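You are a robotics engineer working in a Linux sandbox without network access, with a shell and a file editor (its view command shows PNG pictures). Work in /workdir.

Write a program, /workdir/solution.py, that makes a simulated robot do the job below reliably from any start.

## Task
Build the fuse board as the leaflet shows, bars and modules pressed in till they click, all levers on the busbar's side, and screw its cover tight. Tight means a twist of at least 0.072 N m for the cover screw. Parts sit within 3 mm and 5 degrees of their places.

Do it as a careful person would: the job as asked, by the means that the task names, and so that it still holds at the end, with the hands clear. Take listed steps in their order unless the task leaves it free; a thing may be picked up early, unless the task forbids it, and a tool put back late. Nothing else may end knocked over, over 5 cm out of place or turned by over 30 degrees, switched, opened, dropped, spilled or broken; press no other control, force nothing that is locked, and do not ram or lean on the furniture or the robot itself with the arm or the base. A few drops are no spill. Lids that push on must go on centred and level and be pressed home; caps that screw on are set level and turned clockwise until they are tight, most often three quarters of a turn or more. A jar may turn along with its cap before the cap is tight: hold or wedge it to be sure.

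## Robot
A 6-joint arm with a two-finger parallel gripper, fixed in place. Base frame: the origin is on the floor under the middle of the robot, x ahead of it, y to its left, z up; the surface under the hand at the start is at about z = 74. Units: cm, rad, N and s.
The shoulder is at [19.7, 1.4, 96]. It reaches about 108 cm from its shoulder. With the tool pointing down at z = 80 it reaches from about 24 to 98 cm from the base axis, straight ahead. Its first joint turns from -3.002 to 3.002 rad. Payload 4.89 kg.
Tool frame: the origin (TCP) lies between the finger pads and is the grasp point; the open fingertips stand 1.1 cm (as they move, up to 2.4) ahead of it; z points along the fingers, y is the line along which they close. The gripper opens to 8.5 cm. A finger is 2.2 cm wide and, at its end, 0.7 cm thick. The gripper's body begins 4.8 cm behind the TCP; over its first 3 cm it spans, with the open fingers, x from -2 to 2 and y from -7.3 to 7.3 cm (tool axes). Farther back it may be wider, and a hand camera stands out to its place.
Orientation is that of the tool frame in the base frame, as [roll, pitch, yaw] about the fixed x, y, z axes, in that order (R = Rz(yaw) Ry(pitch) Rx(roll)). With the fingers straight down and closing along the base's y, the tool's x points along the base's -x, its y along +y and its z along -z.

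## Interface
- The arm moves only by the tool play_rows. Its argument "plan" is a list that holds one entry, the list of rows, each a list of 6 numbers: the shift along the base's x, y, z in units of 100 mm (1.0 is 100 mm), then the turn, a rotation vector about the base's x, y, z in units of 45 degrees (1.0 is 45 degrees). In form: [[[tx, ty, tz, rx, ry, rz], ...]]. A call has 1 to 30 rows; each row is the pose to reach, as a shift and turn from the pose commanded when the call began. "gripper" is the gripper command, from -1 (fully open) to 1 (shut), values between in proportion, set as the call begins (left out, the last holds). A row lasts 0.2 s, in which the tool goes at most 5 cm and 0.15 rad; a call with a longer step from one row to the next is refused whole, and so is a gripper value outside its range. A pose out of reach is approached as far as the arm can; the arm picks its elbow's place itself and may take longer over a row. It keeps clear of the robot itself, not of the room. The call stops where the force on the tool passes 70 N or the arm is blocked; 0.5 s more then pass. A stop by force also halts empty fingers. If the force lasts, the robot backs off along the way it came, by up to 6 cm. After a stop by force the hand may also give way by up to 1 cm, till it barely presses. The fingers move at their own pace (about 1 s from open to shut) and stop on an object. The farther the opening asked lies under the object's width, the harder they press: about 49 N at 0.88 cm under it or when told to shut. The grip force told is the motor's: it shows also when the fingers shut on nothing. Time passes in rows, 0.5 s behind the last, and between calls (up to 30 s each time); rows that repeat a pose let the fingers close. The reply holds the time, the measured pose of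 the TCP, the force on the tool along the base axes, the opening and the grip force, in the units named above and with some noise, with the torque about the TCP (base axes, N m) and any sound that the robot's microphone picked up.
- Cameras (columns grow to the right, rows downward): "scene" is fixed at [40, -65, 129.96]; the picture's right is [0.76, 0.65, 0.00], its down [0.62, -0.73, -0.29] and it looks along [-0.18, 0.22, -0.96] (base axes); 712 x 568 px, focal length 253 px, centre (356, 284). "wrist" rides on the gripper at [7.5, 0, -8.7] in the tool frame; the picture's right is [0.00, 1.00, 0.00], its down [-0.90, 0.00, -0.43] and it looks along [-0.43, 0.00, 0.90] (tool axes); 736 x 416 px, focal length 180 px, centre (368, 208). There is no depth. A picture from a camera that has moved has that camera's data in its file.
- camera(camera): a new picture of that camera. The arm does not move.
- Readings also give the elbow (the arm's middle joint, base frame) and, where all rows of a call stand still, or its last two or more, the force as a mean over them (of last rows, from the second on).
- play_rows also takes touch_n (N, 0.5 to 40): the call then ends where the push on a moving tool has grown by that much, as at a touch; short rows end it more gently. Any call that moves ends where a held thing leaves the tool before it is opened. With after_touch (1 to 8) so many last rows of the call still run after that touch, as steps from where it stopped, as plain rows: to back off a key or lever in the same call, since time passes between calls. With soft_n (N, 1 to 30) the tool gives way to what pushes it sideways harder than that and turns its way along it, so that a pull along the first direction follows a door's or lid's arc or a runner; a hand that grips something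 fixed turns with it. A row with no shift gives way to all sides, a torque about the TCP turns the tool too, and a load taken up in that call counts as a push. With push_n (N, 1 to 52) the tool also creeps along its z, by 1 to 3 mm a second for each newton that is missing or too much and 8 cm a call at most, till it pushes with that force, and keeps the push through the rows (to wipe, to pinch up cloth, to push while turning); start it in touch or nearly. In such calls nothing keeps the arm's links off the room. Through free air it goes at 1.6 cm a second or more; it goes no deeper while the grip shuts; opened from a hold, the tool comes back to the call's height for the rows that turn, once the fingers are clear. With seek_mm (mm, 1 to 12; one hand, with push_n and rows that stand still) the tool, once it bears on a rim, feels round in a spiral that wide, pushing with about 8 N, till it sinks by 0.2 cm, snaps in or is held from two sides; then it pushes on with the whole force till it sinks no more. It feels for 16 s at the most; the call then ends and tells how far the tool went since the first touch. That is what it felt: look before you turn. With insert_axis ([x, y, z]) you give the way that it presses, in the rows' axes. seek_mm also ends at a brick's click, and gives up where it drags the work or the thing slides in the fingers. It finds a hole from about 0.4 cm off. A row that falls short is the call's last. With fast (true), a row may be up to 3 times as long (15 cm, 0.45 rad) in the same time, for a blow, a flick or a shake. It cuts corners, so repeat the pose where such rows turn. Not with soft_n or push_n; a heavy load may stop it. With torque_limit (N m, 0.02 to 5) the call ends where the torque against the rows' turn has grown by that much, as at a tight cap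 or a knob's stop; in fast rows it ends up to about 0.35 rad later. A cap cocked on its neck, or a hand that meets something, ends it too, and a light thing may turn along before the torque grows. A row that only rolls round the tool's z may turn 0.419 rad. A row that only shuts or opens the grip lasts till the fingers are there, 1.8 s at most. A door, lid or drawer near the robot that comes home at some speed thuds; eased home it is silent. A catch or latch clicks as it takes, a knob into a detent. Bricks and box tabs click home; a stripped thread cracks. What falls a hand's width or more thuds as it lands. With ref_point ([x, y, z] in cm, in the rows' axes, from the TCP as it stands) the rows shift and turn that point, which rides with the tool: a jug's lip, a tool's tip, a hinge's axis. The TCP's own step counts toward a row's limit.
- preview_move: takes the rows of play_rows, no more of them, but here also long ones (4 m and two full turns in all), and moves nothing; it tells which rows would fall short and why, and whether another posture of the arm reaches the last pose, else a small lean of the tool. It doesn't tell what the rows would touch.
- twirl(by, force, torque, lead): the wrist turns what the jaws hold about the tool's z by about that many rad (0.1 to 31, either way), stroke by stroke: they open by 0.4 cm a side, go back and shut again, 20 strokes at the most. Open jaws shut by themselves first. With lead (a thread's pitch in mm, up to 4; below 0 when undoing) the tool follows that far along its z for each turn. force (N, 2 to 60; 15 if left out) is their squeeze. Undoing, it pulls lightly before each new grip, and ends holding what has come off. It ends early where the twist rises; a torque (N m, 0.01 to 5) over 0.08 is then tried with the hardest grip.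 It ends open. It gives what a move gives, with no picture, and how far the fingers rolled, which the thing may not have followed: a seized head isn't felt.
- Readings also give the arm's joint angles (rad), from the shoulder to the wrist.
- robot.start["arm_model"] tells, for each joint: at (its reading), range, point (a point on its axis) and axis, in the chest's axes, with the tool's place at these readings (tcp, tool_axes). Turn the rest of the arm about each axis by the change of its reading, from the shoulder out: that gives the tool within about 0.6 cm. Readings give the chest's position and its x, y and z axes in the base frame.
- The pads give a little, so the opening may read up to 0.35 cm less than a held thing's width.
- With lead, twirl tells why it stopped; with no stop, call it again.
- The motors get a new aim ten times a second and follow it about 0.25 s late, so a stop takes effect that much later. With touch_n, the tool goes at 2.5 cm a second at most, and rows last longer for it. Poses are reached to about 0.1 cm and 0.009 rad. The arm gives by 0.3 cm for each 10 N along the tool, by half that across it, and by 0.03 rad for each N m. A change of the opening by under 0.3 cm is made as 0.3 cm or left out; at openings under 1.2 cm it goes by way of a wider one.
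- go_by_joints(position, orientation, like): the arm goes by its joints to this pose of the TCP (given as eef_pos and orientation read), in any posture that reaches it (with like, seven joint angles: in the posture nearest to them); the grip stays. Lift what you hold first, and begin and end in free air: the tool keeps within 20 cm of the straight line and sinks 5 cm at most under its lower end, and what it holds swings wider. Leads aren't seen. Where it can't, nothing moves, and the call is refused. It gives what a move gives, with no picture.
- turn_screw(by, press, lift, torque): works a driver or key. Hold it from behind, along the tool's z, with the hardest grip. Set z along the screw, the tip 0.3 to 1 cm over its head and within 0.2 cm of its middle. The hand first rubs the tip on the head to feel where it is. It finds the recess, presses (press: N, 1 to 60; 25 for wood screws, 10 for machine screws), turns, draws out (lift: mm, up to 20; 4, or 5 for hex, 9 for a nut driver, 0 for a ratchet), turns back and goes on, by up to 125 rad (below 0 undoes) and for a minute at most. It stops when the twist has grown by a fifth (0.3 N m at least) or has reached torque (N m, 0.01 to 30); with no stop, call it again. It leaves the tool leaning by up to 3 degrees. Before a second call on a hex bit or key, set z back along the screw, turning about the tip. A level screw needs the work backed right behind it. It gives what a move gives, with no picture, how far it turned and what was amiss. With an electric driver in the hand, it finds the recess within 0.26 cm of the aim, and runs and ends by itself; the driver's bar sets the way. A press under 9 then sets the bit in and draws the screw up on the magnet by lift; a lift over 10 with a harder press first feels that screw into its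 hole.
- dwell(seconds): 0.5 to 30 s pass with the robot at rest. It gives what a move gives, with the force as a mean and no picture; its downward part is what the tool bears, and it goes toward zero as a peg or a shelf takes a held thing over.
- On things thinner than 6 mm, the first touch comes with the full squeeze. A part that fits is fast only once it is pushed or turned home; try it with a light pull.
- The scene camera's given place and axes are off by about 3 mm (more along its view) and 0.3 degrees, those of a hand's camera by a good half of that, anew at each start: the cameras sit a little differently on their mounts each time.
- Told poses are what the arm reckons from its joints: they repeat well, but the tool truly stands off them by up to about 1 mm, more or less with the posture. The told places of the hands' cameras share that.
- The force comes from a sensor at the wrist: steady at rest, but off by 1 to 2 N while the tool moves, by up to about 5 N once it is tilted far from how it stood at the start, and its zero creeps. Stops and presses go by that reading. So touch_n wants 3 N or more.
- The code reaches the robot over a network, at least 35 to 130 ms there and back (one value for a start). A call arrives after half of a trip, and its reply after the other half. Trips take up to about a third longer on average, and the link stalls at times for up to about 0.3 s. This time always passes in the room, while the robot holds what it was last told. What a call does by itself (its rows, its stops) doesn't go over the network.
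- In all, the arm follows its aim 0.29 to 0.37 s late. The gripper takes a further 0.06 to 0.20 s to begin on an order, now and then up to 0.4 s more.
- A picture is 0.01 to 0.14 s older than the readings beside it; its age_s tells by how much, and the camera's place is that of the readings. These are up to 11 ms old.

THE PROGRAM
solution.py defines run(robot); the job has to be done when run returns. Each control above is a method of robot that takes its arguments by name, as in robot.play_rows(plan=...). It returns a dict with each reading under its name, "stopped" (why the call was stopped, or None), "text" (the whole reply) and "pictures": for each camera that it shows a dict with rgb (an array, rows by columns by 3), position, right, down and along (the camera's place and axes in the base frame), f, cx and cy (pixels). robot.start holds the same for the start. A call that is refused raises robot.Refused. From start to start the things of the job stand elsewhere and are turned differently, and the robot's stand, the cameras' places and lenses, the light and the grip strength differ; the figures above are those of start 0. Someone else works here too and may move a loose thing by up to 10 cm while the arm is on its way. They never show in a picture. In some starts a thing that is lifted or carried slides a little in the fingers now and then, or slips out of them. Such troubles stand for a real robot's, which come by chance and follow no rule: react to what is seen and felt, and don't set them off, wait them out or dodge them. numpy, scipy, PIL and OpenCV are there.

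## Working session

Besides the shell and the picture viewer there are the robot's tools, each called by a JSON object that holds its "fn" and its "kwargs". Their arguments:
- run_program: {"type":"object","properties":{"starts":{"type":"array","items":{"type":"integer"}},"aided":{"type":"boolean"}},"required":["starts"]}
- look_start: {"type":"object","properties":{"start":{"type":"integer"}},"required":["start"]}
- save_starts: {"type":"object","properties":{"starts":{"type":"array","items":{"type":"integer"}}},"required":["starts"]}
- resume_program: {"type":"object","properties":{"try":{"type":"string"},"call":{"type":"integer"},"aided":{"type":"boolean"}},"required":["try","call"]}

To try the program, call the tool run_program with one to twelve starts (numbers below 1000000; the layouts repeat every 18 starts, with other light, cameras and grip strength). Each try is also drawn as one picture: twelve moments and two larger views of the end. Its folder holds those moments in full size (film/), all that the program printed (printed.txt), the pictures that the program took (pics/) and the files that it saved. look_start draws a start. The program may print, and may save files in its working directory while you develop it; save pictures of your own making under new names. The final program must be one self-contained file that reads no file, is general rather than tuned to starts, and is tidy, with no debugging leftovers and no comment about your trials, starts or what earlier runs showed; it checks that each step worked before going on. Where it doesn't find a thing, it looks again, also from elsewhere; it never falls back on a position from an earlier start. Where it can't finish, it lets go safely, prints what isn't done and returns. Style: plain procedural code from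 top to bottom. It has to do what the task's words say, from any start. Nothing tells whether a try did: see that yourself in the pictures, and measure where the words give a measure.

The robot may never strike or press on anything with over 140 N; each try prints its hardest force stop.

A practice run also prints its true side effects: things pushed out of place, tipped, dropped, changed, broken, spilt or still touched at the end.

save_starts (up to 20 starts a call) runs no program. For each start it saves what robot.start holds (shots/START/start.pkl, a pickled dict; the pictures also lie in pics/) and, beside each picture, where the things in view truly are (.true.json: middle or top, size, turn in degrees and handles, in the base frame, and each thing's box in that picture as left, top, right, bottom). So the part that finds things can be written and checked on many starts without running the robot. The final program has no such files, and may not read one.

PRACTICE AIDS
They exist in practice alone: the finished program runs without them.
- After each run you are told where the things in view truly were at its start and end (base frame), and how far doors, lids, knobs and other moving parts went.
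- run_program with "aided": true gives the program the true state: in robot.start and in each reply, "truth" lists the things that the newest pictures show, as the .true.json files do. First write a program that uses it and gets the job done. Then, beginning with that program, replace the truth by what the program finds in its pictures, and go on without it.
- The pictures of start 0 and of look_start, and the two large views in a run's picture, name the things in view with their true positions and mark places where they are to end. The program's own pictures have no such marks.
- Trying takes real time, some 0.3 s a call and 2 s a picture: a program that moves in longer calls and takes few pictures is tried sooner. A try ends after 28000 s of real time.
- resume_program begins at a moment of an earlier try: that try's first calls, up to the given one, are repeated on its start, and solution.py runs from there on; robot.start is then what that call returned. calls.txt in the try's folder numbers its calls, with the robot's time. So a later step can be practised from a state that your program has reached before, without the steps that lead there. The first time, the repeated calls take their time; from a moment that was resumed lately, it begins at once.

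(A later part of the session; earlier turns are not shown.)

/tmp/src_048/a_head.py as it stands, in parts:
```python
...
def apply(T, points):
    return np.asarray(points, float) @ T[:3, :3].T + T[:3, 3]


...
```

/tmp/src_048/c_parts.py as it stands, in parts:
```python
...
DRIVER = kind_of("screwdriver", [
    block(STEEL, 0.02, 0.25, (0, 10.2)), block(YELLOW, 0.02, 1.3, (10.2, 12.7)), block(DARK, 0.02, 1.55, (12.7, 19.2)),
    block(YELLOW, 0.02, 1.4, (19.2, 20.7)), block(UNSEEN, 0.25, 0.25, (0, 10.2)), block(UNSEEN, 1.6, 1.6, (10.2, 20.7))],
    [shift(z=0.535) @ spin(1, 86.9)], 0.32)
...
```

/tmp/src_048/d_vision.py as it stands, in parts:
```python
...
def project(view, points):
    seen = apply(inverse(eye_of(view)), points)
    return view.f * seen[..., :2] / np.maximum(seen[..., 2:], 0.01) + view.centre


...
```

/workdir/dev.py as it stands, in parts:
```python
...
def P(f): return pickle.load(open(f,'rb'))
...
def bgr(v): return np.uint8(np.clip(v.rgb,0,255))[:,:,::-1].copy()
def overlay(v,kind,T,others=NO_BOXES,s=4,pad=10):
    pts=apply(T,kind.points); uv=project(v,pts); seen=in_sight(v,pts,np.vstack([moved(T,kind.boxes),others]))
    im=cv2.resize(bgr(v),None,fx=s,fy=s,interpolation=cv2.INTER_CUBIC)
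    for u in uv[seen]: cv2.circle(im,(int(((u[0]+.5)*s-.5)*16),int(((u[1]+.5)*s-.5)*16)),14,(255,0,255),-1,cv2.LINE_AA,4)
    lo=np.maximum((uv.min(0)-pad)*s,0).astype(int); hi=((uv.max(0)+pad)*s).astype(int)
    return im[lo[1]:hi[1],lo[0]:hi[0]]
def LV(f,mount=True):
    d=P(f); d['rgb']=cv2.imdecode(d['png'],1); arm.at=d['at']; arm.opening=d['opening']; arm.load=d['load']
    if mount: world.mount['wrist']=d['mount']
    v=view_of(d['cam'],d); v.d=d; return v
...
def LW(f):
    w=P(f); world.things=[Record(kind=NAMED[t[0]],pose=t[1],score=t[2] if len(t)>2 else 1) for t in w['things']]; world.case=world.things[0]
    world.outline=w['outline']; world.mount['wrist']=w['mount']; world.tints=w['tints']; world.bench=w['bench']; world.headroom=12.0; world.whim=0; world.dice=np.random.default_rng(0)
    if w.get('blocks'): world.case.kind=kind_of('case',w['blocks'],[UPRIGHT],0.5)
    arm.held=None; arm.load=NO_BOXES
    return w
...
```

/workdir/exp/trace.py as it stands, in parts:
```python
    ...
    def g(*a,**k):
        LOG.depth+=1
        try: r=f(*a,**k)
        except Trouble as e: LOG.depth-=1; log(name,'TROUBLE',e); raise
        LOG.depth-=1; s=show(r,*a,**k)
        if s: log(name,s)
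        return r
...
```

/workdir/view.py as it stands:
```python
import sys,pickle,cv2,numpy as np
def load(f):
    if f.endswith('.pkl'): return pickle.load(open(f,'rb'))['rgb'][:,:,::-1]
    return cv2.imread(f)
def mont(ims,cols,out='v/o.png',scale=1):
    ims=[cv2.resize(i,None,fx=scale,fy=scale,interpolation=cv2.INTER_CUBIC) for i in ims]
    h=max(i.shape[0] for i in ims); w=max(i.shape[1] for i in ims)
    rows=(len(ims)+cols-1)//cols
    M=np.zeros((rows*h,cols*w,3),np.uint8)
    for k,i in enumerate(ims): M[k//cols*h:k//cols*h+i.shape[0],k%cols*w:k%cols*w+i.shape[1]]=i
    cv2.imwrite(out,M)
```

```bash
cd /workdir; cat > t91.py <<'E'
from dev import *
dr=glob.glob('runs/048_start128*')[0]
ims=[]
for k in (2,3,4):
    a=P(f'{dr}/any_{k}.pkl'); print(k,a['ids'] and [i[:2] for i in a['ids']],a['score'],a['low'],a['high'])
    LW(f'{dr}/astate_{k}.pkl')
    for i in a['ids'][:2]:
        v=LV(f'{dr}/view_{i[0]:03d}.pkl'); im=bgr(v)
        for u in project(v,apply(a['T'],DRIVER.points)): cv2.circle(im,tuple(np.int32(u)),0,(255,0,255),-1)
        ims.append(cv2.resize(im,(552,312)))
cv2.imwrite('v/o.png',np.vstack([np.hstack(ims[i:i+2]) for i in (0,2,4)]))
E
python t91.py
```

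```text
2 [(220, 206), (221, 207), (222, 208), (223, 209)] 0.07155019231140614 [ 41.9289995  -60.61212252  74.        ] [ 85.9289995  -16.61212252  86.        ]
3 [(227, None), (228, None), (229, None), (230, None)] 0.08296608366072178 [ 59.55430998 -49.32165163  74.        ] [ 91.55430998 -17.32165163  86.        ]
4 [(277, None), (278, None)] 0.21803207485936582 [ 55.18385455 -88.2786146   74.        ] [ 87.18385455 -56.2786146   86.        ]
```

View /workdir/v/o.png

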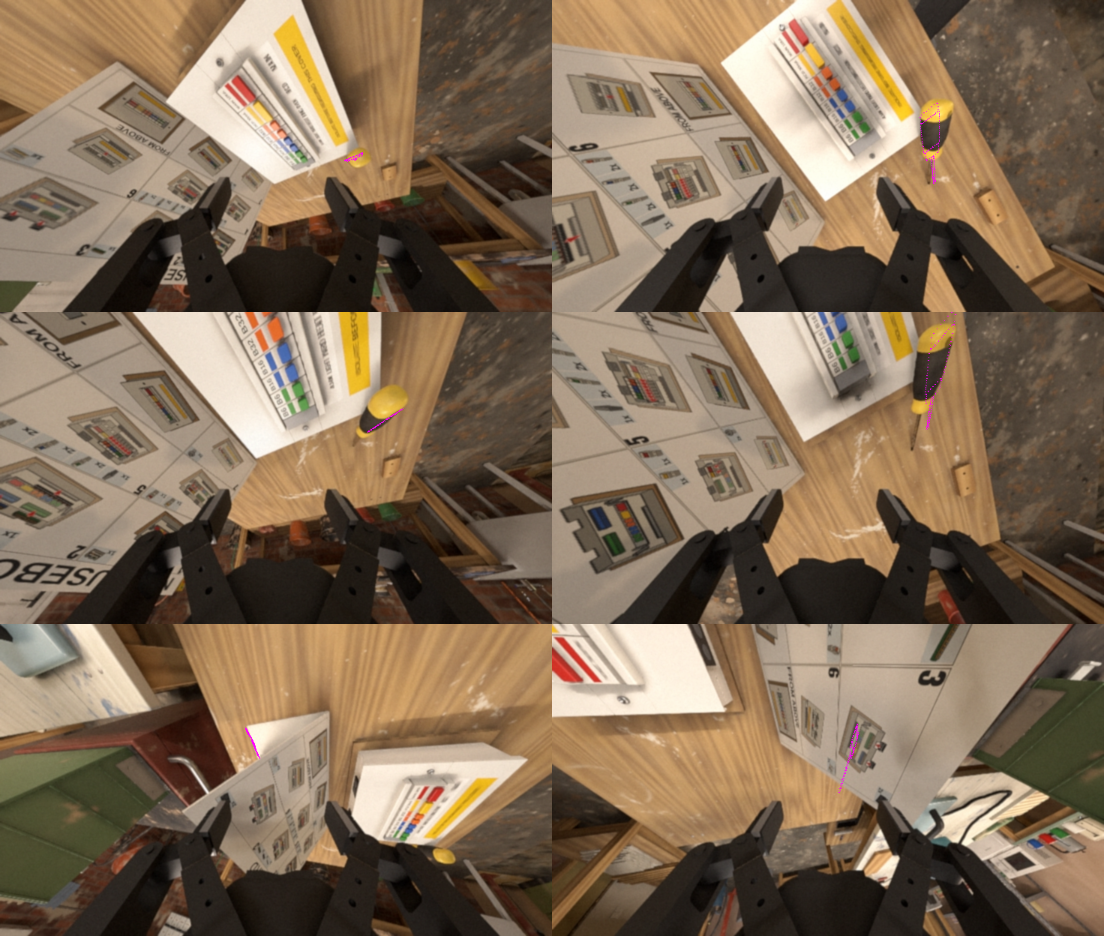

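```bash
cd /workdir; for d in runs/04[4-8]*; do [ -f $d/log.txt ] || continue; sed 's/  */ /g' $d/log.txt | awk -v d=$(basename $d) 'BEGIN{printf "%s:", d} /pick screwdriver/ {printf " [g%s]", $7} / stand_on_cover tip/ {match($0,/len [0-9.]*/); printf " %s", substr($0,RSTART+4,RLENGTH-4)} /screw turned/ { printf " (%.0f%s)", $4, ($0 ~ /twist has/ ? "T" $6 : "") } /tighten TROUBLE/ {printf " !%s %s %s!", $(NF-3), $(NF-1), $NF} END{print ""}' ; done | grep "(" | cut -c1-330
```

```text
044_start54: [g33.8] [g34.4] 16.83 16.53 (0) 16.55 16.55 (14) (12) (6T0.00) 17.11 !screw the hole! 17.10 16.91 14.73 !tip not seen! !screwdriver not found! !screwdriver not found! !screwdriver not found! !screwdriver not found! !screwdriver not found!
045_start110: [g48.9] [g47.8] 16.84 16.55 (12) (14) (12T-0.22) 16.53 16.52 (8) (14) (14T-0.22) 16.47 16.49 16.36 [g45.2]
045_start114: [g49.5] [g51.6] 16.71 16.43 (15) (16) (4T-0.02) 17.05 17.04 (16) (14) (10T-0.22) 16.99 16.99 16.80 16.78 [g50.3] [g46.5]
045_start117: [g49.1] [g52.4] 16.66 16.49 (13) (14) (9T-0.22) 16.46 16.47 (14) (12) (8) (0T0.00) 17.15 17.13 16.98 16.93 [g47.1]
046_start120: [g47.4] 16.72 16.50 (16) (14) (7T-0.02) 16.86 16.90 (8) (7) (9) (7T-0.01) 17.72 17.69 17.49 17.45
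046_start121: [g41.0] [g41.3] 16.72 16.47 (8) (16) (12T-0.24) 16.45 16.41 (16) (14) (8T-0.23) 16.41 16.40 16.25 [g40.6]
046_start123: [g57.6] !out the fingers! [g53.9] [g60.6] !out the fingers! [g57.3] 16.95 16.62 (11) (9) (13) (4T0.01) 16.75 16.76 (0) 16.97 16.96 (10) (12) (9) (1T-0.01) 17.71 17.70 17.69 [g39.3]
046_start124: [g45.1] 16.79 16.54 (12) (14) (9) (0T0.03) 16.72 16.73 (8) (16) (12T0.01) 16.68 16.97 16.75
046_start127: [g60.7] [g57.9] 16.83 16.54 (15) (13) (11T0.00) 16.55 16.54 (14) (12) (11T-0.24) 16.53 16.52 16.47 [g56.9]
046_start131: [g49.4] 16.88 16.66 (13) (15) (2) (1) (1) (8) (0) 17.12 17.12 17.10 (10) (1) (0) 17.36 17.35 17.32 (1T0.02) 17.33 17.36 (9) (14) (9) (1T-0.02) 17.90 17.87 17.75
046_start133: [g47.9] [g48.3] 16.82 16.56 (13) (13) (13) (0T0.01) 16.48 16.51 (8) (16) (13T-0.22) 16.45 16.45 16.31 [g43.8]
048_start126: [g46.3] [g48.3] 16.83 16.56 (15) (9) (13T0.00) 16.83 16.84 (16) (14) (7T-0.23) 17.06 17.06 16.84 [g43.1]
048_start128: [g43.4] [g48.2] 16.79 16.54 (9) (9) (14) (2T-0.21) 17.65 17.63 (16) (9) (9) (1) (2T-0.01) !out the fingers! !fingers the screwdriver! !fingers the screwdriver! !fingers the screwdriver! !fingers the screwdriver! !fingers the screwdriver! !down the screwdriver!
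048_start130: [g48.4] !where was seen! [g52.6] 17.06 !tip not seen! 16.86 16.72 [g55.9] !out the fingers! [g34.3] !where was seen! [g34.2] 17.03 16.79 (13) (1) (0) 16.98 16.95 16.98 16.92 (17) (0) !tip not seen! 17.27 17.18 !where was seen! [g34.4] !where was seen!
048_start132: [g45.6] 16.84 16.61 16.62 16.59 (12) (14) (11T-0.22) 16.58 16.56 (1) (0) 16.56 16.58 (12) (14) (10T-0.22) 16.55 16.54 16.46
048_start134: [g47.3] [g51.4] 16.73 16.54 (12) (12) (9) (2T-0.21) 16.94 16.95 (14) (11) (11T-0.23) 17.20 17.20 !tip not seen! [g46.4]
048_start135: [g41.3] [g43.3] 16.73 16.57 (8) (14) (14T-0.22) 16.67 16.68 16.67 (15) (12) (8) (0T-0.01) 17.01 17.23 !tip not seen! [g39.1]
048_start143: [g33.9] 16.86 16.58 (15) (1) (15) (8T0.01) 16.52 16.53 (8) (16) (12T-0.14) 16.50 16.50 16.20
048_start147: [g52.0] [g49.5] 16.75 16.50 (16) (16) (7T-0.20) 16.47 16.46 (13) (12) (13T-0.21) 16.44 16.44 16.39 [g52.6]
```

```bash
cd /workdir; cat bench_any.py; cat cases.txt; grep -H " any .*screwdriver" runs/04*/log.txt | sed 's/  */ /g' | cut -c1-170 | head -30; cat > t92.py <<'E'
from dev import *
dr=glob.glob('runs/048_start128*')[0]
LW(sorted(glob.glob(dr+'/state_*'))[-2])
v=LV(f'{dr}/view_214.pkl'); v2=LV(f'{dr}/view_215.pkl'); T=[T for k,T in v2.d['things'] if k=='screwdriver'][0]
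cv2.imwrite('v/o.png',overlay(v,DRIVER,T,s=4))
E
python t92.py
```

```text
from anys import *
from multiprocessing import Pool
import os
def one(a):
    d,k,cl=load_any(*a); q=d['truth']; exec(os.environ.get('PRE',''),globals()); t0=time.time()
    if os.environ.get('PRE'): d,k,cl=load_any(*a)
    g=d['guess'].copy(); g[:3,:3]=world.case.pose[:3,:3]; g[:3,3]+=(2,1,0)
    T,s=any_pose(k,g,cl,d['low'],d['high'],d['others']); c=apply(T,k.middle)
    inside=q is not None and (q['centre'][:2]>d['low'][:2]).all() and (q['centre'][:2]<d['high'][:2]).all() and min([np.linalg.norm(middle_of(t)-q['centre']) for t in world.things if t.kind is k]+[9])>1
    return a,k.name,s,(np.linalg.norm(c-q['centre']) if inside else None),(abs(np.degrees(np.arccos(T[2,2]))-q['tilt']) if inside else None),time.time()-t0
if __name__=='__main__':
    cases=[(a.split(':')[0],int(n)) for a in sys.argv[1:] for n in a.split(':')[1].split(',')]
    with Pool(2) as p: R=p.map(one,cases,1)
    print(' '.join(f"{a[0][-3:]}:{a[1]} {n[:3]} {s:.2f} "+('-' if e is None else f"{e:.1f}/{t:.0f}"+('!' if e>.4 else ''))+' |' for a,n,s,e,t,_ in R))
    print('bad',sum(e is not None and e>.4 for _,_,_,e,_,_ in R),'of',sum(e is not None for _,_,_,e,_,_ in R),'t',np.mean([r[-1] for r in R]).round(1))
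043_start102:1,3,7 043_start103:1,2 043_start104:1,3,4,5,7,9,11,12,13,16,18 043_start105:1,3,5,7,8,9,10,11,13,14,16,18,20
runs/044_start54/log.txt:1440 any 1 screwdriver case 4 score 0.00 [-28.3 -1.9 11.7] tilt 133 
runs/044_start54/log.txt:1448 any 2 screwdriver bench 4 score -0.07 [ 39. -18.3 9.9] tilt 23 
runs/044_start54/log.txt:1532 any 3 screwdriver bench 2 score 0.06 [ 8.4 -29.2 8.6] tilt 139 
runs/044_start54/log.txt:1540 any 4 screwdriver bench 4 score 0.05 [ 3.7 -38.7 8.9] tilt 145 
runs/044_start54/log.txt:1549 any 5 screwdriver case 4 score 0.00 [-27.6 -6.2 10.5] tilt 142 
runs/044_start54/log.txt:1561 any 6 screwdriver case 4 score 0.00 [-27.2 -2.7 2.9] tilt 75 
runs/044_start54/log.txt:1573 any 7 screwdriver bench 4 score 0.00 [ 4.5 -8.9 4.4] tilt 97 
runs/044_start54/log.txt:1657 any 8 screwdriver bench 2 score 0.07 [ 7.3 -32.7 8.9] tilt 141 
runs/044_start54/log.txt:1666 any 9 screwdriver bench 4 score 0.02 [ 3.6 -39. 8.9] tilt 146 
runs/044_start54/log.txt:1675 any 10 screwdriver case 4 score 0.00 [-28. -6. 2.6] tilt 76 
runs/044_start54/log.txt:1687 any 11 screwdriver case 4 score 0.00 [12.5 0.7 3.2] tilt 91 
runs/044_start54/log.txt:1699 any 12 screwdriver bench 4 score 0.00 [ 2.2 -8.8 4.8] tilt 98 
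runs/044_start54/log.txt:1783 any 13 screwdriver bench 2 score 0.08 [ 8.6 -27.9 8.5] tilt 136 
runs/044_start54/log.txt:1792 any 14 screwdriver bench 4 score 0.03 [ 2.3 -38.9 9.5] tilt 147 
runs/044_start54/log.txt:1801 any 15 screwdriver case 4 score 0.00 [ 5.2 -29.4 6.8] tilt 48 
runs/044_start54/log.txt:1813 any 16 screwdriver case 4 score 0.00 [-24.8 -4.8 5.7] tilt 116 
runs/044_start54/log.txt:1825 any 17 screwdriver bench 4 score 0.00 [-22.3 -3.5 1.4] tilt 86 
runs/044_start54/log.txt:1909 any 18 screwdriver bench 2 score 0.08 [ 8. -27.8 8.1] tilt 135 
runs/044_start54/log.txt:1918 any 19 screwdriver bench 4 score 0.05 [ 3.2 -39.2 9.1] tilt 148 
runs/044_start54/log.txt:1927 any 20 screwdriver case 4 score 0.00 [-6.7 24.4 9.3] tilt 30 
runs/044_start54/log.txt:1939 any 21 screwdriver case 4 score 0.00 [-28.1 -2.2 11.6] tilt 138 
runs/044_start54/log.txt:1951 any 22 screwdriver bench 4 score 0.00 [ 1.3 -9.2 3.2] tilt 91 
runs/044_start54/log.txt:2035 any 23 screwdriver bench 2 score 0.07 [ -2.5 -39.3 9.6] tilt 147 
runs/044_start54/log.txt:2044 any 24 screwdriver bench 4 score 0.04 [ 3.2 -39.1 9.4] tilt 148 
runs/044_start54/log.txt:2053 any 25 screwdriver case 4 score 0.00 [-25.8 -6. 6.1] tilt 118 
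runs/044_start54/log.txt:2063 any 26 screwdriver case 4 score 0.00 [-29.7 -3.6 9.2] tilt 136 
runs/044_start54/log.txt:2075 any 27 screwdriver bench 4 score 0.00 [ 2.6 -9. 4.4] tilt 91 
runs/044_start54/log.txt:2159 any 28 screwdriver bench 2 score 0.07 [ 8.2 -27.9 8.4] tilt 136 
runs/044_start54/log.txt:2168 any 29 screwdriver bench 4 score 0.00 [ 0.5 -39. 7.9] tilt 133 
runs/044_start54/log.txt:2177 any 30 screwdriver case 4 score 0.00 [-24.4 -4.1 2.7] tilt 95 
```

View /workdir/v/o.png

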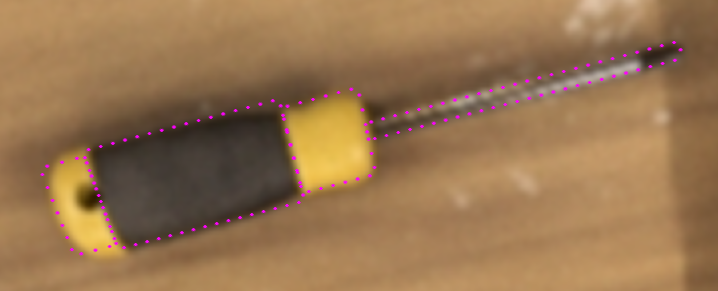

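```bash
cd /workdir; cp -r src /tmp/src_049a; cat anys.py; cat ed.py; grep -H " any .*screw " runs/04[5-8]*/log.txt | sed 's/  */ /g' | cut -c1-150 | head -40;  grep -H " any .*screwdriver" runs/04[5-8]*/log.txt | sed 's/  */ /g' | cut -c1-170 | head -30; ./lg 048_start130 1480 9999 190 | grep -v "touch\|head_h" | head -90
```

```text
from dev import *
def load_any(run,n):
    dr=glob.glob(f'/workdir/runs/{run}')[0]; d=P(f'{dr}/any_{n}.pkl'); reset(); LW(f'{dr}/astate_{n}.pkl'); s=P(f"/workdir/shots/{int(dr.split('start')[1])%18}/start.pkl"); arm.base=np.array(s['chest position'])+6*np.array(s['chest axes'][0])
    world.case.pose=d['case']; cl=[]
    for a,b,c in d['ids']:
        if b: w=LV(f'{dr}/view_{b:03d}.pkl'); w.case=c
        cl.append(clues_in(LV(f'{dr}/view_{a:03d}.pkl'),d['others'],w if b else None))
    arm.load=NO_BOXES; k=NAMED[d['kind']]; c=apply(d['T'],k.middle)
    m=[q for v in cl for q in v.view.d['truth'] or [] if k.name in q['name'] and (k is not COVER or 'screw' not in q['name']) and (k is not SCREW or 'driver' not in q['name'])]
    d['truth']=min(m,key=lambda q:np.linalg.norm(q['centre']-c)) if m else None
    return d,k,cl
def pics(d,k,cl,T,size=190,pad=16,news=True):
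    ims=[]
    for c in cl:
        v=c.view; im=overlay(v,k,T,d['others'],3,pad); u=project(v,apply(T,k.points)); lo=np.maximum(np.int32(u.min(0)-pad),0); hi=np.int32(u.max(0)+pad)
        nw=np.uint8(255*np.dstack([c.news,c.news*.6,np.max(c.edges,0)])[lo[1]:hi[1],lo[0]:hi[0]])
        ims+=[cv2.resize(i,(size,size),interpolation=cv2.INTER_AREA) if i.size else np.zeros((size,size,3),np.uint8) for i in ((im,nw) if news else (im,))]
    return ims
if __name__=='__main__':
    ims=[]
    for a in sys.argv[1:]:
        run,n=a.split(':'); d,k,cl=load_any(run,int(n)); ims+=pics(d,k,cl,d['T'])
    mont(ims,8)
def sub(f,a,b):
    f=f if '/' in f else __import__('glob').glob(f'/workdir/src/{f}_*')[0]
    s=open(f).read(); assert s.count(a)==1,(f,a,s.count(a)); open(f,'w').write(s.replace(a,b))
def put_def(f,name,text):
    """replace a whole top-level function"""
    import re
    f=f if '/' in f else __import__('glob').glob(f'/workdir/src/{f}_*')[0]
    s=open(f).read(); m=re.search(r'^def '+name+r'\(.*?(?=\n\n\n|\n*\Z)',s,re.S|re.M); assert m,name
    open(f,'w').write(s[:m.start()]+text.strip('\n')+s[m.end():] if text else s[:m.start()-3]+s[m.end():])
runs/045_start110/log.txt:1041 any 1 screw case 4 score 0.17 [-11.4 -0.6 8.4] tilt 160 
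runs/046_start120/log.txt:1270 any 7 screw case 4 score 0.11 [11.9 -0.4 8.4] tilt 152 
runs/046_start120/log.txt:1291 any 8 screw bench 4 score 0.49 [23.2 0.3 0.2] tilt 87 
runs/046_start125/log.txt:1157 any 1 screw bench 4 score 0.46 [-22.6 2.8 0.1] tilt 81 
runs/046_start125/log.txt:1201 any 2 screw bench 4 score 0.44 [-22.7 3. 0.1] tilt 82 
runs/046_start125/log.txt:1246 any 3 screw bench 4 score 0.45 [-22.7 2.8 0.2] tilt 84 
runs/046_start125/log.txt:1293 any 4 screw bench 4 score 0.43 [-22.6 2.8 0.1] tilt 80 
runs/046_start125/log.txt:1338 any 5 screw bench 4 score 0.41 [-22.6 2.9 0.1] tilt 81 
runs/046_start125/log.txt:1384 any 6 screw bench 4 score 0.46 [-22.7 2.9 0.1] tilt 86 
runs/046_start125/log.txt:1413 any 7 screw bench 4 score 0.49 [-22.7 2.8 0.1] tilt 82 
runs/046_start125/log.txt:1431 any 8 screw case 4 score 0.00 [ 0.7 23.6 0.5] tilt 52 
runs/046_start125/log.txt:1451 any 9 screw bench 4 score 0.47 [-23.3 3.3 0.1] tilt 76 
runs/046_start125/log.txt:1480 any 10 screw bench 4 score 0.43 [-22.6 2.8 0.1] tilt 80 
runs/046_start127/log.txt: 967 any 1 screw case 4 score 0.18 [11.8 -0.5 8.5] tilt 30 
runs/046_start129/log.txt:1450 any 1 screw case 4 score 0.19 [12. -0.1 8.5] tilt 147 
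runs/046_start129/log.txt:1496 any 2 screw case 4 score 0.01 [13.7 -1.7 2.1] tilt 82 
runs/046_start129/log.txt:1607 any 3 screw bench 2 score 0.67 [-38.7 16.6 0.7] tilt 154 err [ 21.84 -14.51 -0.78] tyaw -135.0 tilt 0
runs/046_start129/log.txt:1639 any 4 screw case 4 score 0.47 [15.1 9.4 7.8] tilt 144 err [-20.84 -47.33 6.25] tyaw -135.0 tilt 0
runs/046_start129/log.txt:1671 any 5 screw case 4 score 0.47 [14.9 9. 8. ] tilt 145 err [-20.92 -46.93 6.46] tyaw -135.0 tilt 0
runs/046_start129/log.txt:1704 any 6 screw case 4 score 0.49 [14.9 9.3 7.9] tilt 145 err [-20.74 -47.19 6.4 ] tyaw -135.0 tilt 0
runs/046_start129/log.txt:1737 any 7 screw case 4 score 0.48 [14.8 9.1 8. ] tilt 144 err [-20.8 -47.01 6.53] tyaw -135.0 tilt 0
runs/046_start129/log.txt:1753 any 8 screw case 4 score 0.43 [15.2 9.5 7.5] tilt 145 err [-20.74 -47.55 6.01] tyaw -135.0 tilt 0
runs/046_start129/log.txt:1785 any 9 screw case 4 score 0.45 [15.1 9.3 7.6] tilt 35 err [-20.85 -47.39 6.11] tyaw -135.0 tilt 0
runs/046_start129/log.txt:1801 any 10 screw case 4 score 0.46 [14.9 9.7 7.7] tilt 103 err [-20.44 -47.42 6.22] tyaw -135.0 tilt 0
runs/046_start129/log.txt:1816 any 11 screw case 4 score 0.45 [15.4 9.4 7.2] tilt 40 err [-21.01 -47.61 5.7 ] tyaw -135.0 tilt 0
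runs/046_start129/log.txt:1831 any 12 screw case 4 score 0.48 [14.3 10.6 7.3] tilt 34 err [-19.36 -47.7 5.83] tyaw -135.0 tilt 0
runs/046_start129/log.txt:1847 any 13 screw case 4 score 0.48 [15. 9.3 7.7] tilt 144 err [-20.8 -47.31 6.2 ] tyaw -135.0 tilt 0
runs/046_start129/log.txt:1878 any 14 screw case 4 score 0.49 [14.8 9.3 8. ] tilt 145 err [-20.71 -47.12 6.49] tyaw -135.0 tilt 0
runs/046_start129/log.txt:1894 any 15 screw case 4 score 0.44 [15.4 9.3 7.3] tilt 36 err [-21.09 -47.58 5.76] tyaw -135.0 tilt 0
runs/046_start129/log.txt:1926 any 16 screw case 4 score 0.48 [15.1 9.1 7.7] tilt 144 err [-20.95 -47.21 6.18] tyaw -135.0 tilt 0
runs/046_start129/log.txt:1942 any 17 screw case 4 score 0.43 [15.1 8.6 7.6] tilt 144 err [-21.34 -46.89 6.12] tyaw -135.0 tilt 0
runs/046_start129/log.txt:1958 any 18 screw case 4 score 0.45 [15.4 9.5 7.3] tilt 38 err [-20.93 -47.67 5.77] tyaw -135.0 tilt 0
runs/046_start131/log.txt:1050 any 2 screw case 4 score 0.10 [-11.9 -14.7 0.7] tilt 149 
runs/048_start128/log.txt:1133 any 1 screw case 4 score 0.21 [-11.4 -0.6 8.4] tilt 18 
runs/048_start134/log.txt: 947 any 1 screw case 4 score 0.10 [11.7 0.2 8.7] tilt 141 
runs/048_start134/log.txt: 961 any 2 screw bench 4 score 0.12 [15.8 -5.8 0.6] tilt 173 
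runs/048_start134/log.txt:1090 any 3 screw bench 2 score 0.37 [20.6 33.5 0.7] tilt 32 err [ 16.09 -30.67 -7.08] tyaw 145.0 tilt 0
runs/048_start134/log.txt:1090 any 4 screw bench 2 score 0.36 [18.1 33.6 0.7] tilt 40 err [ 17.97 -28.99 -7.08] tyaw 145.0 tilt 0
runs/048_start134/log.txt:1090 any 5 screw bench 2 score 0.37 [23.1 29.1 0.7] tilt 162 err [ 11.2 -29.12 -7.11] tyaw 145.0 tilt 0
runs/048_start134/log.txt:1119 any 6 screw bench 1 score 0.80 [14.9 30.6 0.7] tilt 177 err [ 18.31 -24.68 -7.06] tyaw 145.0 tilt 0
runs/048_start128/log.txt:1283 any 2 screwdriver case 4 score 0.07 [-18.6 -9.1 5.6] tilt 56 
runs/048_start128/log.txt:1297 any 3 screwdriver bench 4 score 0.08 [-16.8 -10.3 7.4] tilt 44 
runs/048_start128/log.txt:1393 any 4 screwdriver bench 2 score 0.22 [21.4 30.6 9.5] tilt 150 
runs/048_start128/log.txt:1483 any 5 screwdriver bench 2 score 0.17 [21. 36.4 7.6] tilt 133 
1480 refit screwdriver False 0.4 view 267 moved [-0.47 0.42] 2.9 
1480 pick TROUBLE the screwdriver is no longer where it was seen
1480 tighten TROUBLE the screwdriver is no longer where it was seen
1481 recover done
1483 album 1 True [0.34, 0.34] view 268 moved [-0.01 0.01] 0.0 err [-0.14 -0.03 0. ] tyaw -134.0 tilt 0
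1485 album 1 True [0.48, 0.48] view 269 moved [-0.03 0.04] 0.0 err [-0.17 0.01 0. ] tyaw -134.0 tilt 0
1495 set_screw DONE screw t 3156 real 2768 cpu 206 mem 587
1497 album 1 True [0.59, 0.59] view 270 moved [ 0.05 -0.03] 0.0 err [-0.11 -0.02 0. ] tyaw -134.0 tilt 0
1507 set_screw DONE screw t 3182 real 2789 cpu 207 mem 587
1509 confirm screwdriver True view 271 [ 47.73 -48.45 74.54] yaw -132.9 up [-1. 0. 0.05] 
1509 plan screwdriver last True w 3.26 back [-0.52 0. 0.86] open 4.9/4.9 to [ 70.28 -43.04 84.7 ] yaw -12.8 up [0. 0. 1.] q [-0.9 0.5 1.5 2.4 1.3 -0.6]
1512 refit screwdriver True 0.38 view 272 moved [-0.17 0.15] 1.1 
1519 pick screwdriver w 3.36 grip 52.6
1524 see_tip tip [ 8.64 0.29 15.74] lean 31.1 len 16.70 w 3.36 view 273
1524 refit case True 0.5 view 273 moved [-0.03 -0.06] 0.2 err [-0.15 -0.08 0. ] tyaw -134.0 tilt 0
1526 stand_on_cover tip [ 8.82 0.29 16.05] lean 31.1 len 17.06 w 3.36 view 273
1533 see_tip TROUBLE the screwdriver's tip was not seen
1533 stand_on_cover TROUBLE the screwdriver's tip was not seen
1533 swivel TROUBLE the screwdriver's tip was not seen
1533 drive TROUBLE the screwdriver's tip was not seen
1533 tighten TROUBLE the screwdriver's tip was not seen
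1536 album 1 True [0.47, 0.47] view 275 moved [0.01 0.06] 0.1 err [-0.14 -0.02 0. ] tyaw -134.0 tilt 0
1538 see_tip tip [ 0.08 0. 18.51] lean 0.3 len 17.06 w 3.21 view 276
1538 refit case True 0.53 view 276 moved [-0.04 0. ] 0.0 err [-0.19 -0.02 0. ] tyaw -134.0 tilt 0
1540 stand_on_cover tip [ 0.08 0. 18.31] lean 0.3 len 16.86 w 3.21 view 276
1547 see_tip tip [ 8.55 -0.02 15.98] lean 30.5 len 16.86 w 3.16 view 277
1547 refit case True 0.49 view 277 moved [ 0.05 -0.05] 0.2 err [-0.13 -0.07 0. ] tyaw -134.0 tilt 0
1549 stand_on_cover tip [ 8.48 -0.02 15.86] lean 30.5 len 16.72 w 3.16 view 277
1550 swivel tip [ 8.48 -0.02 15.86] lean 30.5 len 16.72 w 3.16 view 277
1553 grip [0.48, 0.49] view 278 changed [0. 0. 0.] 0.0 
1562 recover done
1564 album 1 True [0.6, 0.6] view 279 moved [0. 0.04] 0.2 err [-0.13 -0.02 0. ] tyaw -134.0 tilt 0
1566 album 1 True [0.53, 0.53] view 280 moved [ 0.03 -0. ] 0.0 err [-0.1 -0.03 0. ] tyaw -134.0 tilt 0
1576 set_screw DONE screw t 3326 real 2943 cpu 211 mem 587
1578 album 1 True [0.47, 0.47] view 281 moved [-0.03 0.06] 0.0 err [-0.13 0.03 0. ] tyaw -134.0 tilt 0
1588 set_screw DONE screw t 3351 real 2965 cpu 211 mem 587
1590 confirm screwdriver True view 282 [ 47.12 -47.96 74.54] yaw -128.3 up [-1. 0. 0.05] 
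1590 plan screwdriver last True w 3.26 back [-0.52 0. 0.86] open 4.9/4.9 to [ 70.26 -42.99 84.7 ] yaw -27.8 up [0. 0. 1.] q [-0.8 0.4 1.5 2.5 1.4 -0.3]
1593 refit screwdriver True 0.45 view 283 moved [-0.03 0.02] 0.1 
1600 pick screwdriver w 3.4 grip 55.9
1601 . [ 37.07 -61.68 89.26] F [3.7 0.4 1.8] w 2.32 stopped in row 5: the held thing left the tool; the commanded pose is now the measured one []
1601 swivel TROUBLE the screwdriver slipped out of the fingers
1601 drive TROUBLE the screwdriver slipped out of the fingers
1601 tighten TROUBLE the screwdriver slipped out of the fingers
1612 confirm screwdriver True view 286 [ 53.82 -51.62 74.54] yaw -74.7 up [-1. 0. 0.05] 
1612 find_again screwdriver True astray False [23. 9.4 1.1] tilt 87
1612 recover done
1614 album 1 True [0.61, 0.61] view 287 moved [-0.03 -0.03] 0.0 err [-0.16 -0. 0. ] tyaw -134.0 tilt 0
1616 album 1 True [0.66, 0.66] view 288 moved [0.04 0.01] 0.0 err [-0.12 0.01 0. ] tyaw -134.0 tilt 0
1626 set_screw DONE screw t 3429 real 3021 cpu 215 mem 587
1628 album 1 True [0.64, 0.64] view 289 moved [-0.02 -0.02] 0.0 err [-0.14 -0.02 0. ] tyaw -134.0 tilt 0
1638 set_screw DONE screw t 3455 real 3046 cpu 216 mem 587
1640 confirm screwdriver True view 290 [ 53.81 -51.54 74.54] yaw -74.8 up [-1. 0. 0.05] 
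1640 plan screwdriver last False w 3.26 back [-1. 0. 0.] open 4.9/4.9 to [ 43.17 -42.04 74.54] yaw -120.0 up [-1. 0. 0.05] q [-1.3 0.6 1.8 2.5 1.6 0.8]
1643 refit screwdriver True 0.46 view 291 moved [0.02 0.01] 0.3 
1650 pick screwdriver w 2.95 grip 34.3
1652 grip [0.59, 0.46] view 292 changed [0. 0. 0.] 0.0 
1662 confirm screwdriver True view 293 [ 42.45 -41.85 74.54] yaw -117.7 up [-1. 0. 0.05] 
1662 plan screwdriver last True w 3.26 back [-0.52 0. 0.86] open 4.9/4.9 to [ 70.25 -43.04 84.7 ] yaw 2.1 up [0. 0. 1.] q [-0.9 0.5 1.5 2.3 1.1 -0.9]
1665 refit screwdriver False 0.5 view 294 moved [ 0.57 -0.32] 2.2 
1665 pick TROUBLE the screwdriver is no longer where it was seen
1665 tighten TROUBLE the screwdriver is no longer where it was seen
1666 recover done
1668 album 1 True [0.45, 0.45] view 295 moved [0.06 0.07] 0.1 err [-0.08 0.05 0. ] tyaw -134.0 tilt 0
1670 album 1 True [0.58, 0.58] view 296 moved [-0.06 -0.06] 0.1 err [-0.14 -0.01 0. ] tyaw -134.0 tilt 0
1680 set_screw DONE screw t 3544 real 3113 cpu 218 mem 587
1682 album 1 True [0.45, 0.45] view 297 moved [0.01 0.02] 0.0 err [-0.14 0.01 0. ] tyaw -134.0 tilt 0
1692 set_screw DONE screw t 3570 real 3134 cpu 219 mem 587
1694 confirm screwdriver True view 298 [ 42.45 -41.8 74.54] yaw -117.9 up [-1. 0. 0.05] 
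1694 plan screwdriver last True w 3.26 back [-0.52 0. 0.86] open 4.9/4.9 to [ 70.25 -43.01 84.7 ] yaw 32.2 up [0. 0. 1.] q [-0.9 0.6 1.2 1.8 1. -1.5]
1697 refit screwdriver True 0.47 view 299 moved [ 0.04 -0.02] 0.2 
1706 pick screwdriver w 3.04 grip 34.2
1711 see_tip tip [ 8.74 0.34 15.65] lean 31.6 len 16.66 w 3.0 view 300
1711 refit case True 0.48 view 300 moved [-0.01 -0.08] 0.0 err [-0.15 -0.07 0. ] tyaw -134.0 tilt 0
1713 stand_on_cover tip [ 8.94 0.35 15.97] lean 31.6 len 17.03 w 3.0 view 300
1720 see_tip tip [ 0. 0.39 18.51] lean 0.0 len 17.03 w 2.95 view 301
1720 refit case True 0.52 view 301 moved [-0.01 0.09] 0.0 err [-0.16 0.02 0. ] tyaw -134.0 tilt 0
1722 stand_on_cover tip [ 0. 0.38 18.27] lean 0.0 len 16.79 w 2.95 view 301
1723 swivel tip [ 0. 0.38 18.27] lean 0.0 len 16.79 w 2.95 view 301
1727 screw turned 12.671 twist -0.03 tip [11.79 0.09 8.6 ] None real 3313
1731 screw turned 1.065 twist 0.00 tip [11.83 0.21 8.61] None real 3412
1734 . [ 57.36 -46.78 100.86] F [-1.17 -0.02 5.44] w 2.95 the bit has found no recess []
1734 screw turned 0.0 twist 0.04 tip [11.81 -0.34 8.59] the bit has found no recess real 3486
1740 see_tip tip [ 0.13 0.06 18.27] lean 0.5 len 16.79 w 2.95 view 302
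1740 refit case True 0.52 view 302 moved [-0.02 -0.04] 0.0 err [-0.18 -0.03 0. ] tyaw -134.0 tilt 0
1744 stand_on_cover tip [ 0.14 0.07 18.46] lean 0.5 len 16.98 w 2.95 view 302
1747 see_tip tip [-1.36 0.04 18.41] lean -4.6 len 16.98 w 2.95 view 303
1747 refit case True 0.5 view 303 moved [0. 0.02] 0.0 err [-0.17 -0. 0. ] tyaw -134.0 tilt 0
1751 stand_on_cover tip [-1.36 0.04 18.37] lean -4.6 len 16.95 w 2.95 view 303
1758 see_tip tip [ 1.44 0.13 18.36] lean 4.9 len 16.95 w 2.95 view 304
```

```bash
cd /workdir; ./lg 048_start130 1758 9999 150 | grep -v "touch\|head_h\|refit case True\|album" | head -50; grep -n "def distance" -A4 src/a_head.py; for s in 130 134 135; do grep -B3 "see_tip TROUBLE" runs/048_start$s*/log.txt | grep -o "view [0-9]*\|see_tip TROUBLE" | paste -sd' '; done; grep -B3 "see_tip TROUBLE" runs/044*/log.txt | grep -o "view [0-9]*\|see_tip TROUBLE" | paste -sd' '
```

```text
1758 see_tip tip [ 1.44 0.13 18.36] lean 4.9 len 16.95 w 2.95 view 304
1760 stand_on_cover tip [ 1.45 0.13 18.39] lean 4.9 len 16.98 w 2.95 view 304
1769 see_tip tip [-0.04 0.13 18.45] lean -0.1 len 16.98 w 2.93 view 305
1773 stand_on_cover tip [-0.04 0.13 18.4 ] lean -0.1 len 16.92 w 2.93 view 305
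1774 swivel tip [-0.04 0.13 18.4 ] lean -0.1 len 16.92 w 2.93 view 305
1780 screw turned 16.72 twist -0.01 tip [11.82 -0.09 8.79] None real 3669
1785 . [ 57.5 -46.58 100.95] F [-1.12 0.76 4.06] w 2.95 the bit has found no recess []
1785 screw turned 0.0 twist -0.01 tip [11.51 -0.03 8.55] the bit has found no recess real 3781
1790 see_tip TROUBLE the screwdriver's tip was not seen
1790 stand_on_cover TROUBLE the screwdriver's tip was not seen
1790 drive TROUBLE the screwdriver's tip was not seen
1790 tighten TROUBLE the screwdriver's tip was not seen
1795 see_tip tip [ 0.43 0.02 18.39] lean 1.5 len 16.92 w 2.95 view 308
1797 stand_on_cover tip [ 0.44 0.02 18.74] lean 1.5 len 17.27 w 2.95 view 308
1804 see_tip tip [ 8.63 0.09 16.44] lean 30.0 len 17.27 w 2.93 view 309
1806 stand_on_cover tip [ 8.58 0.09 16.36] lean 30.0 len 17.18 w 2.93 view 309
1807 swivel tip [ 8.58 0.09 16.36] lean 30.0 len 17.18 w 2.93 view 309
1810 grip [0.48, 0.5] view 310 changed [0. 0. 0.] 0.0 
1819 recover done
1833 set_screw DONE screw t 4105 real 3877 cpu 225 mem 587
1845 set_screw DONE screw t 4130 real 3896 cpu 226 mem 587
1847 confirm screwdriver True view 314 [ 42.19 -42.09 74.54] yaw -116.4 up [-1. 0. 0.05] 
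1847 plan screwdriver last True w 3.26 back [-0.52 0. 0.86] open 4.9/4.9 to [ 70.25 -43.05 84.7 ] yaw -42.8 up [0. 0. 1.] q [-0.8 0.4 1.5 2.5 1.6 -0. 
1850 refit screwdriver False 0.5 view 315 moved [ 0.56 -0.3 ] 1.9 
1850 pick TROUBLE the screwdriver is no longer where it was seen
1850 tighten TROUBLE the screwdriver is no longer where it was seen
1851 recover done
1865 set_screw DONE screw t 4177 real 3931 cpu 229 mem 587
1877 set_screw DONE screw t 4203 real 3952 cpu 230 mem 587
1879 confirm screwdriver True view 319 [ 42.7 -41.92 74.54] yaw -117.6 up [-1. 0. 0.05] 
1879 plan screwdriver last True w 3.26 back [-0.52 0. 0.86] open 4.9/4.9 to [ 70.24 -43.05 84.7 ] yaw -27.8 up [0. 0. 1.] q [-0.8 0.4 1.5 2.5 1.4 -0.3
1882 refit screwdriver True 0.52 view 320 moved [ 0.22 -0.12] 0.9 
1889 pick screwdriver w 3.0 grip 34.4
1893 see_tip tip [ 8.42 -0.13 15.89] lean 30.3 len 16.69 w 3.0 view 321
1893 refit case False 0.33 view 321 moved [0. 0.] 0.0 err [-0.15 -0.03 0. ] tyaw -134.0 tilt 0
1893 stand_on_cover TROUBLE the case is no longer where it was seen
1893 swivel TROUBLE the case is no longer where it was seen
1893 drive TROUBLE the case is no longer where it was seen
1893 tighten TROUBLE the case is no longer where it was seen
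1897 grip [0.3, 0.33] view 322 changed [0. 0. 0.] 0.0 
1907 recover done
74:def distance(A, B):
75-    return np.linalg.norm(A[:3, 3] - B[:3, 3])
76-
77-
78-def raised(T, height):
view 273 view 273 see_tip TROUBLE see_tip TROUBLE
view 275 view 275 see_tip TROUBLE
view 198 view 198 see_tip TROUBLE
view 42 see_tip TROUBLE
```

```bash
cd /workdir; for s in 134 135; do grep -A4 "see_tip TROUBLE" runs/048_start$s*/log.txt | sed 's/  */ /g'| cut -c1-120 | tail -2; grep "view" runs/048_start$s*/log.txt | grep -n "see_tip" | tail -1| sed 's/  */ /g'; done; cat > t93.py <<'E'
from dev import *
ims=[]
for run,n in (('048_start130',273),('048_start130',274),('048_start130',306),('048_start130',321),('048_start134',276),('048_start135',199)):
    dr=glob.glob(f'runs/{run}*')[0]
    v=LV(f'{dr}/view_{n:03d}.pkl'); g=v.d['held'][1]
    u=np.int32(project(v,apply(v.d['at'],g[:3,3]))); print(run,n,u,g[:3,3].round(2))
    im=cv2.resize(bgr(v)[u[1]-40:u[1]+40,u[0]-40:u[0]+40],None,fx=4,fy=4,interpolation=cv2.INTER_CUBIC)
    cv2.rectangle(im,(80,72),(244,224),(255,0,255),1); cv2.circle(im,(162,162),2,(0,0,255),-1)
    ims.append(im)
cv2.imwrite('v/o.png',np.vstack([np.hstack(ims[:3]),np.hstack(ims[3:])]))
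E
python t93.py
```

```text
1362 tighten TROUBLE the screwdriver's tip was not seen
1365 grip [0.86, 0.86] view 277 changed [0. 0. 0.] 0.0 err [0.07 0.08 0.41] tyaw 90.0 tilt 13
169:1353 see_tip tip [ 0.36 0.21 18.65] lean 1.2 len 17.20 w 3.2 view 275
1213 tighten TROUBLE the screwdriver's tip was not seen
1217 grip [0.71, 0.71] view 200 changed [0. 0. 0.] 0.0 
150:1203 see_tip tip [ 0.49 0.14 18.45] lean 1.6 len 17.01 w 3.18 view 198
048_start130 273 [367 115] [ 8.5   0.   15.83]
048_start130 274 [369 177] [ 0.06  0.21 18.51]
048_start130 306 [368 178] [-0.04  0.13 18.4 ]
048_start130 321 [368 115] [ 8.53  0.   15.82]
048_start134 276 [368 109] [ 8.78  0.18 16.24]
048_start135 199 [369 110] [ 8.82  0.17 16.25]
```

View /workdir/v/o.png

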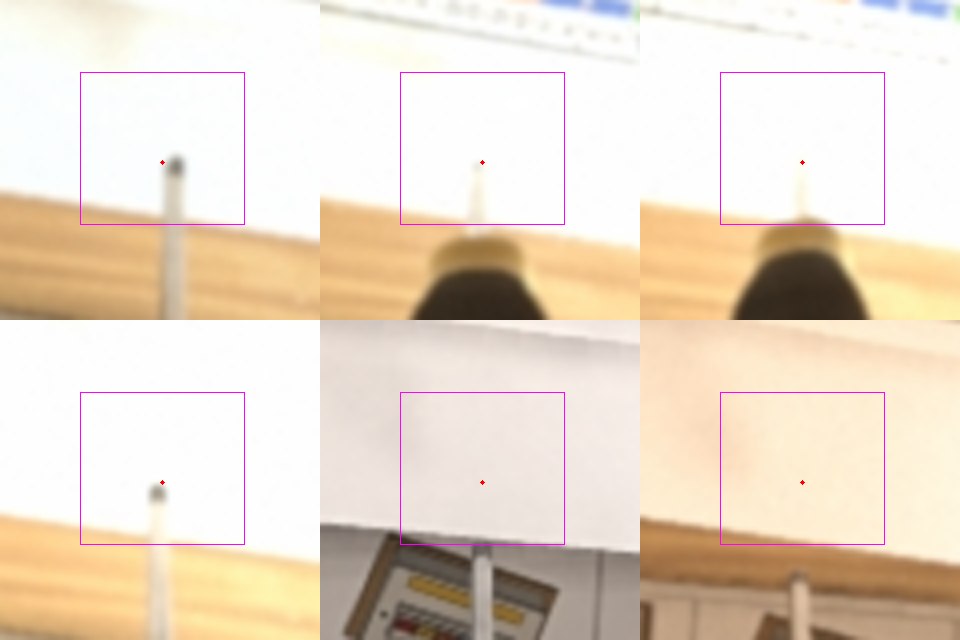

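```bash
cd /workdir; sed -n 1,58p src/e_world.py; sed -n 199,260p src/e_world.py; cat mkres.py
```

```text
# ---------------------------------------------------------------- finding things

MAP_CORNER, MAP_SIZE = (-20, -100), (120, 200)
STOCK = [(CASE, 1), (COVER, 1), (LEAFLET, 1), (DRIVER, 1), (MAIN_SWITCH, 1), (LEAKAGE_SWITCH, 1), (EARTH_BAR, 1), (NEUTRAL_BAR, 1),
         (GREEN_BREAKER, 2), (BLUE_BREAKER, 2), (ORANGE_BREAKER, 2), (BUSBAR, 1), (BLANK, 1), (ENTRY, 2), (SCREW_STAND, 1), (SCREW, 2)]


def obstacles(*but):
    """The room that the things on the bench take, but for those named."""
    return np.vstack([NO_BOXES] + [moved(t.pose, t.kind.bulk) for t in world.things if t not in (arm.held, *world.gone, *but)])


def free_level():
    """The height over which there is nothing but the leaflet."""
    boxes = obstacles(*[t for t in world.things if t.kind is LEAFLET])
    return max([world.bench + world.headroom, *(boxes[:, 2] + extent(boxes)[:, 2] + 1.5)])


def middle_of(thing):
    return apply(thing.pose, thing.kind.middle)


def astray(thing):
    """Whether a thing lies otherwise than in one of its rests on the bench."""
    return not any((abs(raised(thing.pose, -world.bench) - rest)[2] < (0.01, 0.01, 0.01, 0.1)).all() for rest in thing.kind.rests)


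def look(camera="wrist"):
    world.view = view_of(camera, arm.robot.camera(camera=camera)["pictures"][camera])
    return world.view


def vantage(place, away, lean, side, roll):
    """The tool pose whose camera is so far from the place, leaning from over it to a side counted from the robot's."""
    return (pose(place=place) @ spin(2, heading(arm.base - place) + side) @ spin(1, lean) @ spin(2, roll - side)
            @ tool_down((0, 0, 0), 0) @ shift(*(-CAMERA - (0, 0, away))))


def look_from(choices):
    """A view from the first of these tool poses that is free; None if there is none."""
    boxes, outline = obstacles(), grasping_outline()
    for T in choices:
        high = hover(T)
        if reachable(T) and reachable(high) and gap(np.vstack([moved(T, outline), moved(high, outline), arm_outline(T)]), boxes) > 1.5:
            travel(T)
            return look()
    return None


def look_at(place, away, rolls=(0, 60, -60, 120, -120)):
    """A view of a place from as straight above as may be; after a trouble, from a little aside."""
    side, least = (world.dice.uniform(-90, 90), 9) if world.whim else (0, 0)
    return look_from(vantage(place, away + more, lean, side * (lean == least), roll)
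                     for lean in (least, 12, 24, 36) for more in (0, 5) for roll in rolls)


def seek(thing, views, place=np.zeros(3), around_it=300):
    """Looks closely at the likeliest spots that the views show for a thing, till it is found."""
    low, high = np.clip([place[:2] - around_it, place[:2] + around_it], *bench_bounds(3))
    count = 8 if thing.kind is SCREW and around_it > 30 else 4
    return (low < high - 2).all() and any(confirm(thing, T) for _, T in find(thing.kind, views, low, high, obstacles(thing), count))


def seek_nearby(thing):
    place = np.r_[middle_of(thing)[:2], world.bench]
    views = list(filter(None, [look_at(place, 32, rolls) for rolls in ((-70, -30, 0), (70, 30, 0))]))
    mark_gone(views, place)
    return seek(thing, views, place, 16)


def seek_everywhere(thing):
    for away, radii in ((34, (56, 82)), (24, (48, 62, 76, 90))):
        world.views = [look("scene")]
        for radius in radii:
            sweep(radius, away)
        if seek(thing, world.views):
            return True
    return False


def locate(thing):
    """Makes sure of a thing's pose by a close look. If it isn't there, looks around it, then all over the bench."""
    if thing is world.case:
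        view = look_at(thing.pose[:3, 3], 32)
        found = view and refit_case([view]) or seek_nearby(thing) or seek_everywhere(thing)
    else:
        found = not astray(thing) and thing not in world.gone and confirm(thing, thing.pose) or find_again(thing)
    if not found:
        raise Trouble(f"the {thing.kind.name} was not found")


def forget(thing):
    world.things, world.gone = ([t for t in things if t is not thing] for things in (world.things, world.gone))


def mark_gone(views, place):
    """Notes the loose things near a place that the views show to have left their spots."""
    for thing in world.things:
        kind, others = thing.kind, obstacles(thing)
        if kind.grasps and kind is not SCREW and thing is not arm.held and np.linalg.norm(middle_of(thing) - place) < 18 + kind.radius:
            clear = [view for view in views if in_sight(view, apply(thing.pose, kind.points), others).mean() > 0.75]
            if clear and fit(kind, thing.pose, clear, others)[1] < (0.12 if kind is DRIVER else 0.22):
                world.gone.append(thing)


def find_the_gone():
    """Finds anew the things that have left their spots."""
    for _ in world.things:
        if world.gone:
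            find_again(world.gone[0])


def thing_of(kind):
    """The loose thing of a kind to take next: one that lies astray, else the nearest. If none is known, looks for one."""
    if not any(thing.kind is kind for thing in world.things):
        locate(Record(kind=kind, pose=raised(world.case.pose, 10)))
    return min((t for t in world.things if t.kind is kind), key=lambda t: (not astray(t), np.linalg.norm(middle_of(t) - arm.base)))
import sys,pickle,base64,zlib
w=pickle.load(open(sys.argv[1],'rb'))
if len(sys.argv)>2:
    v=pickle.load(open(sys.argv[2],'rb')); w['things']=[(n,p,1) for n,p in v['things']]; w['held']=v['held']; w['mount']=v['mount']
blob=base64.b64encode(zlib.compress(pickle.dumps(w))).decode()
open('exp/res.py','w').write(f'''

import base64,zlib
def restore(robot):
    w=pickle.loads(zlib.decompress(base64.b64decode("{blob}")))
    arm.robot, arm.heard = robot, ""
    hold(None, None); list_grasps(); arm.base=w['base']; note(robot.start); arm.aim=arm.at; LOG.calls=w['calls']
    named={{k.name:k for k,_ in STOCK}}
    world.things=[Record(kind=named[t[0]],pose=t[1],score=t[2]) for t in w['things']]; world.case=world.things[0]
    world.outline=w['outline']; world.mount={{'wrist':w['mount'],'scene':np.eye(4)}}; world.tints=w['tints']; world.bench=w['bench']; world.headroom=12.0
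    world.whim=0; world.dice=np.random.default_rng(0); world.views=[]; world.album=[]; world.home=None
    for k,v in w.get('more',{{}}).items(): setattr(world,k,v)
    world.case.kind=kind_of('case',w['blocks'],[UPRIGHT],0.5)
    if w.get('held'):
        hold(thing_of(named[w['held'][0]]),w['held'][1]); arm.width=arm.opening
    return w
''')
```

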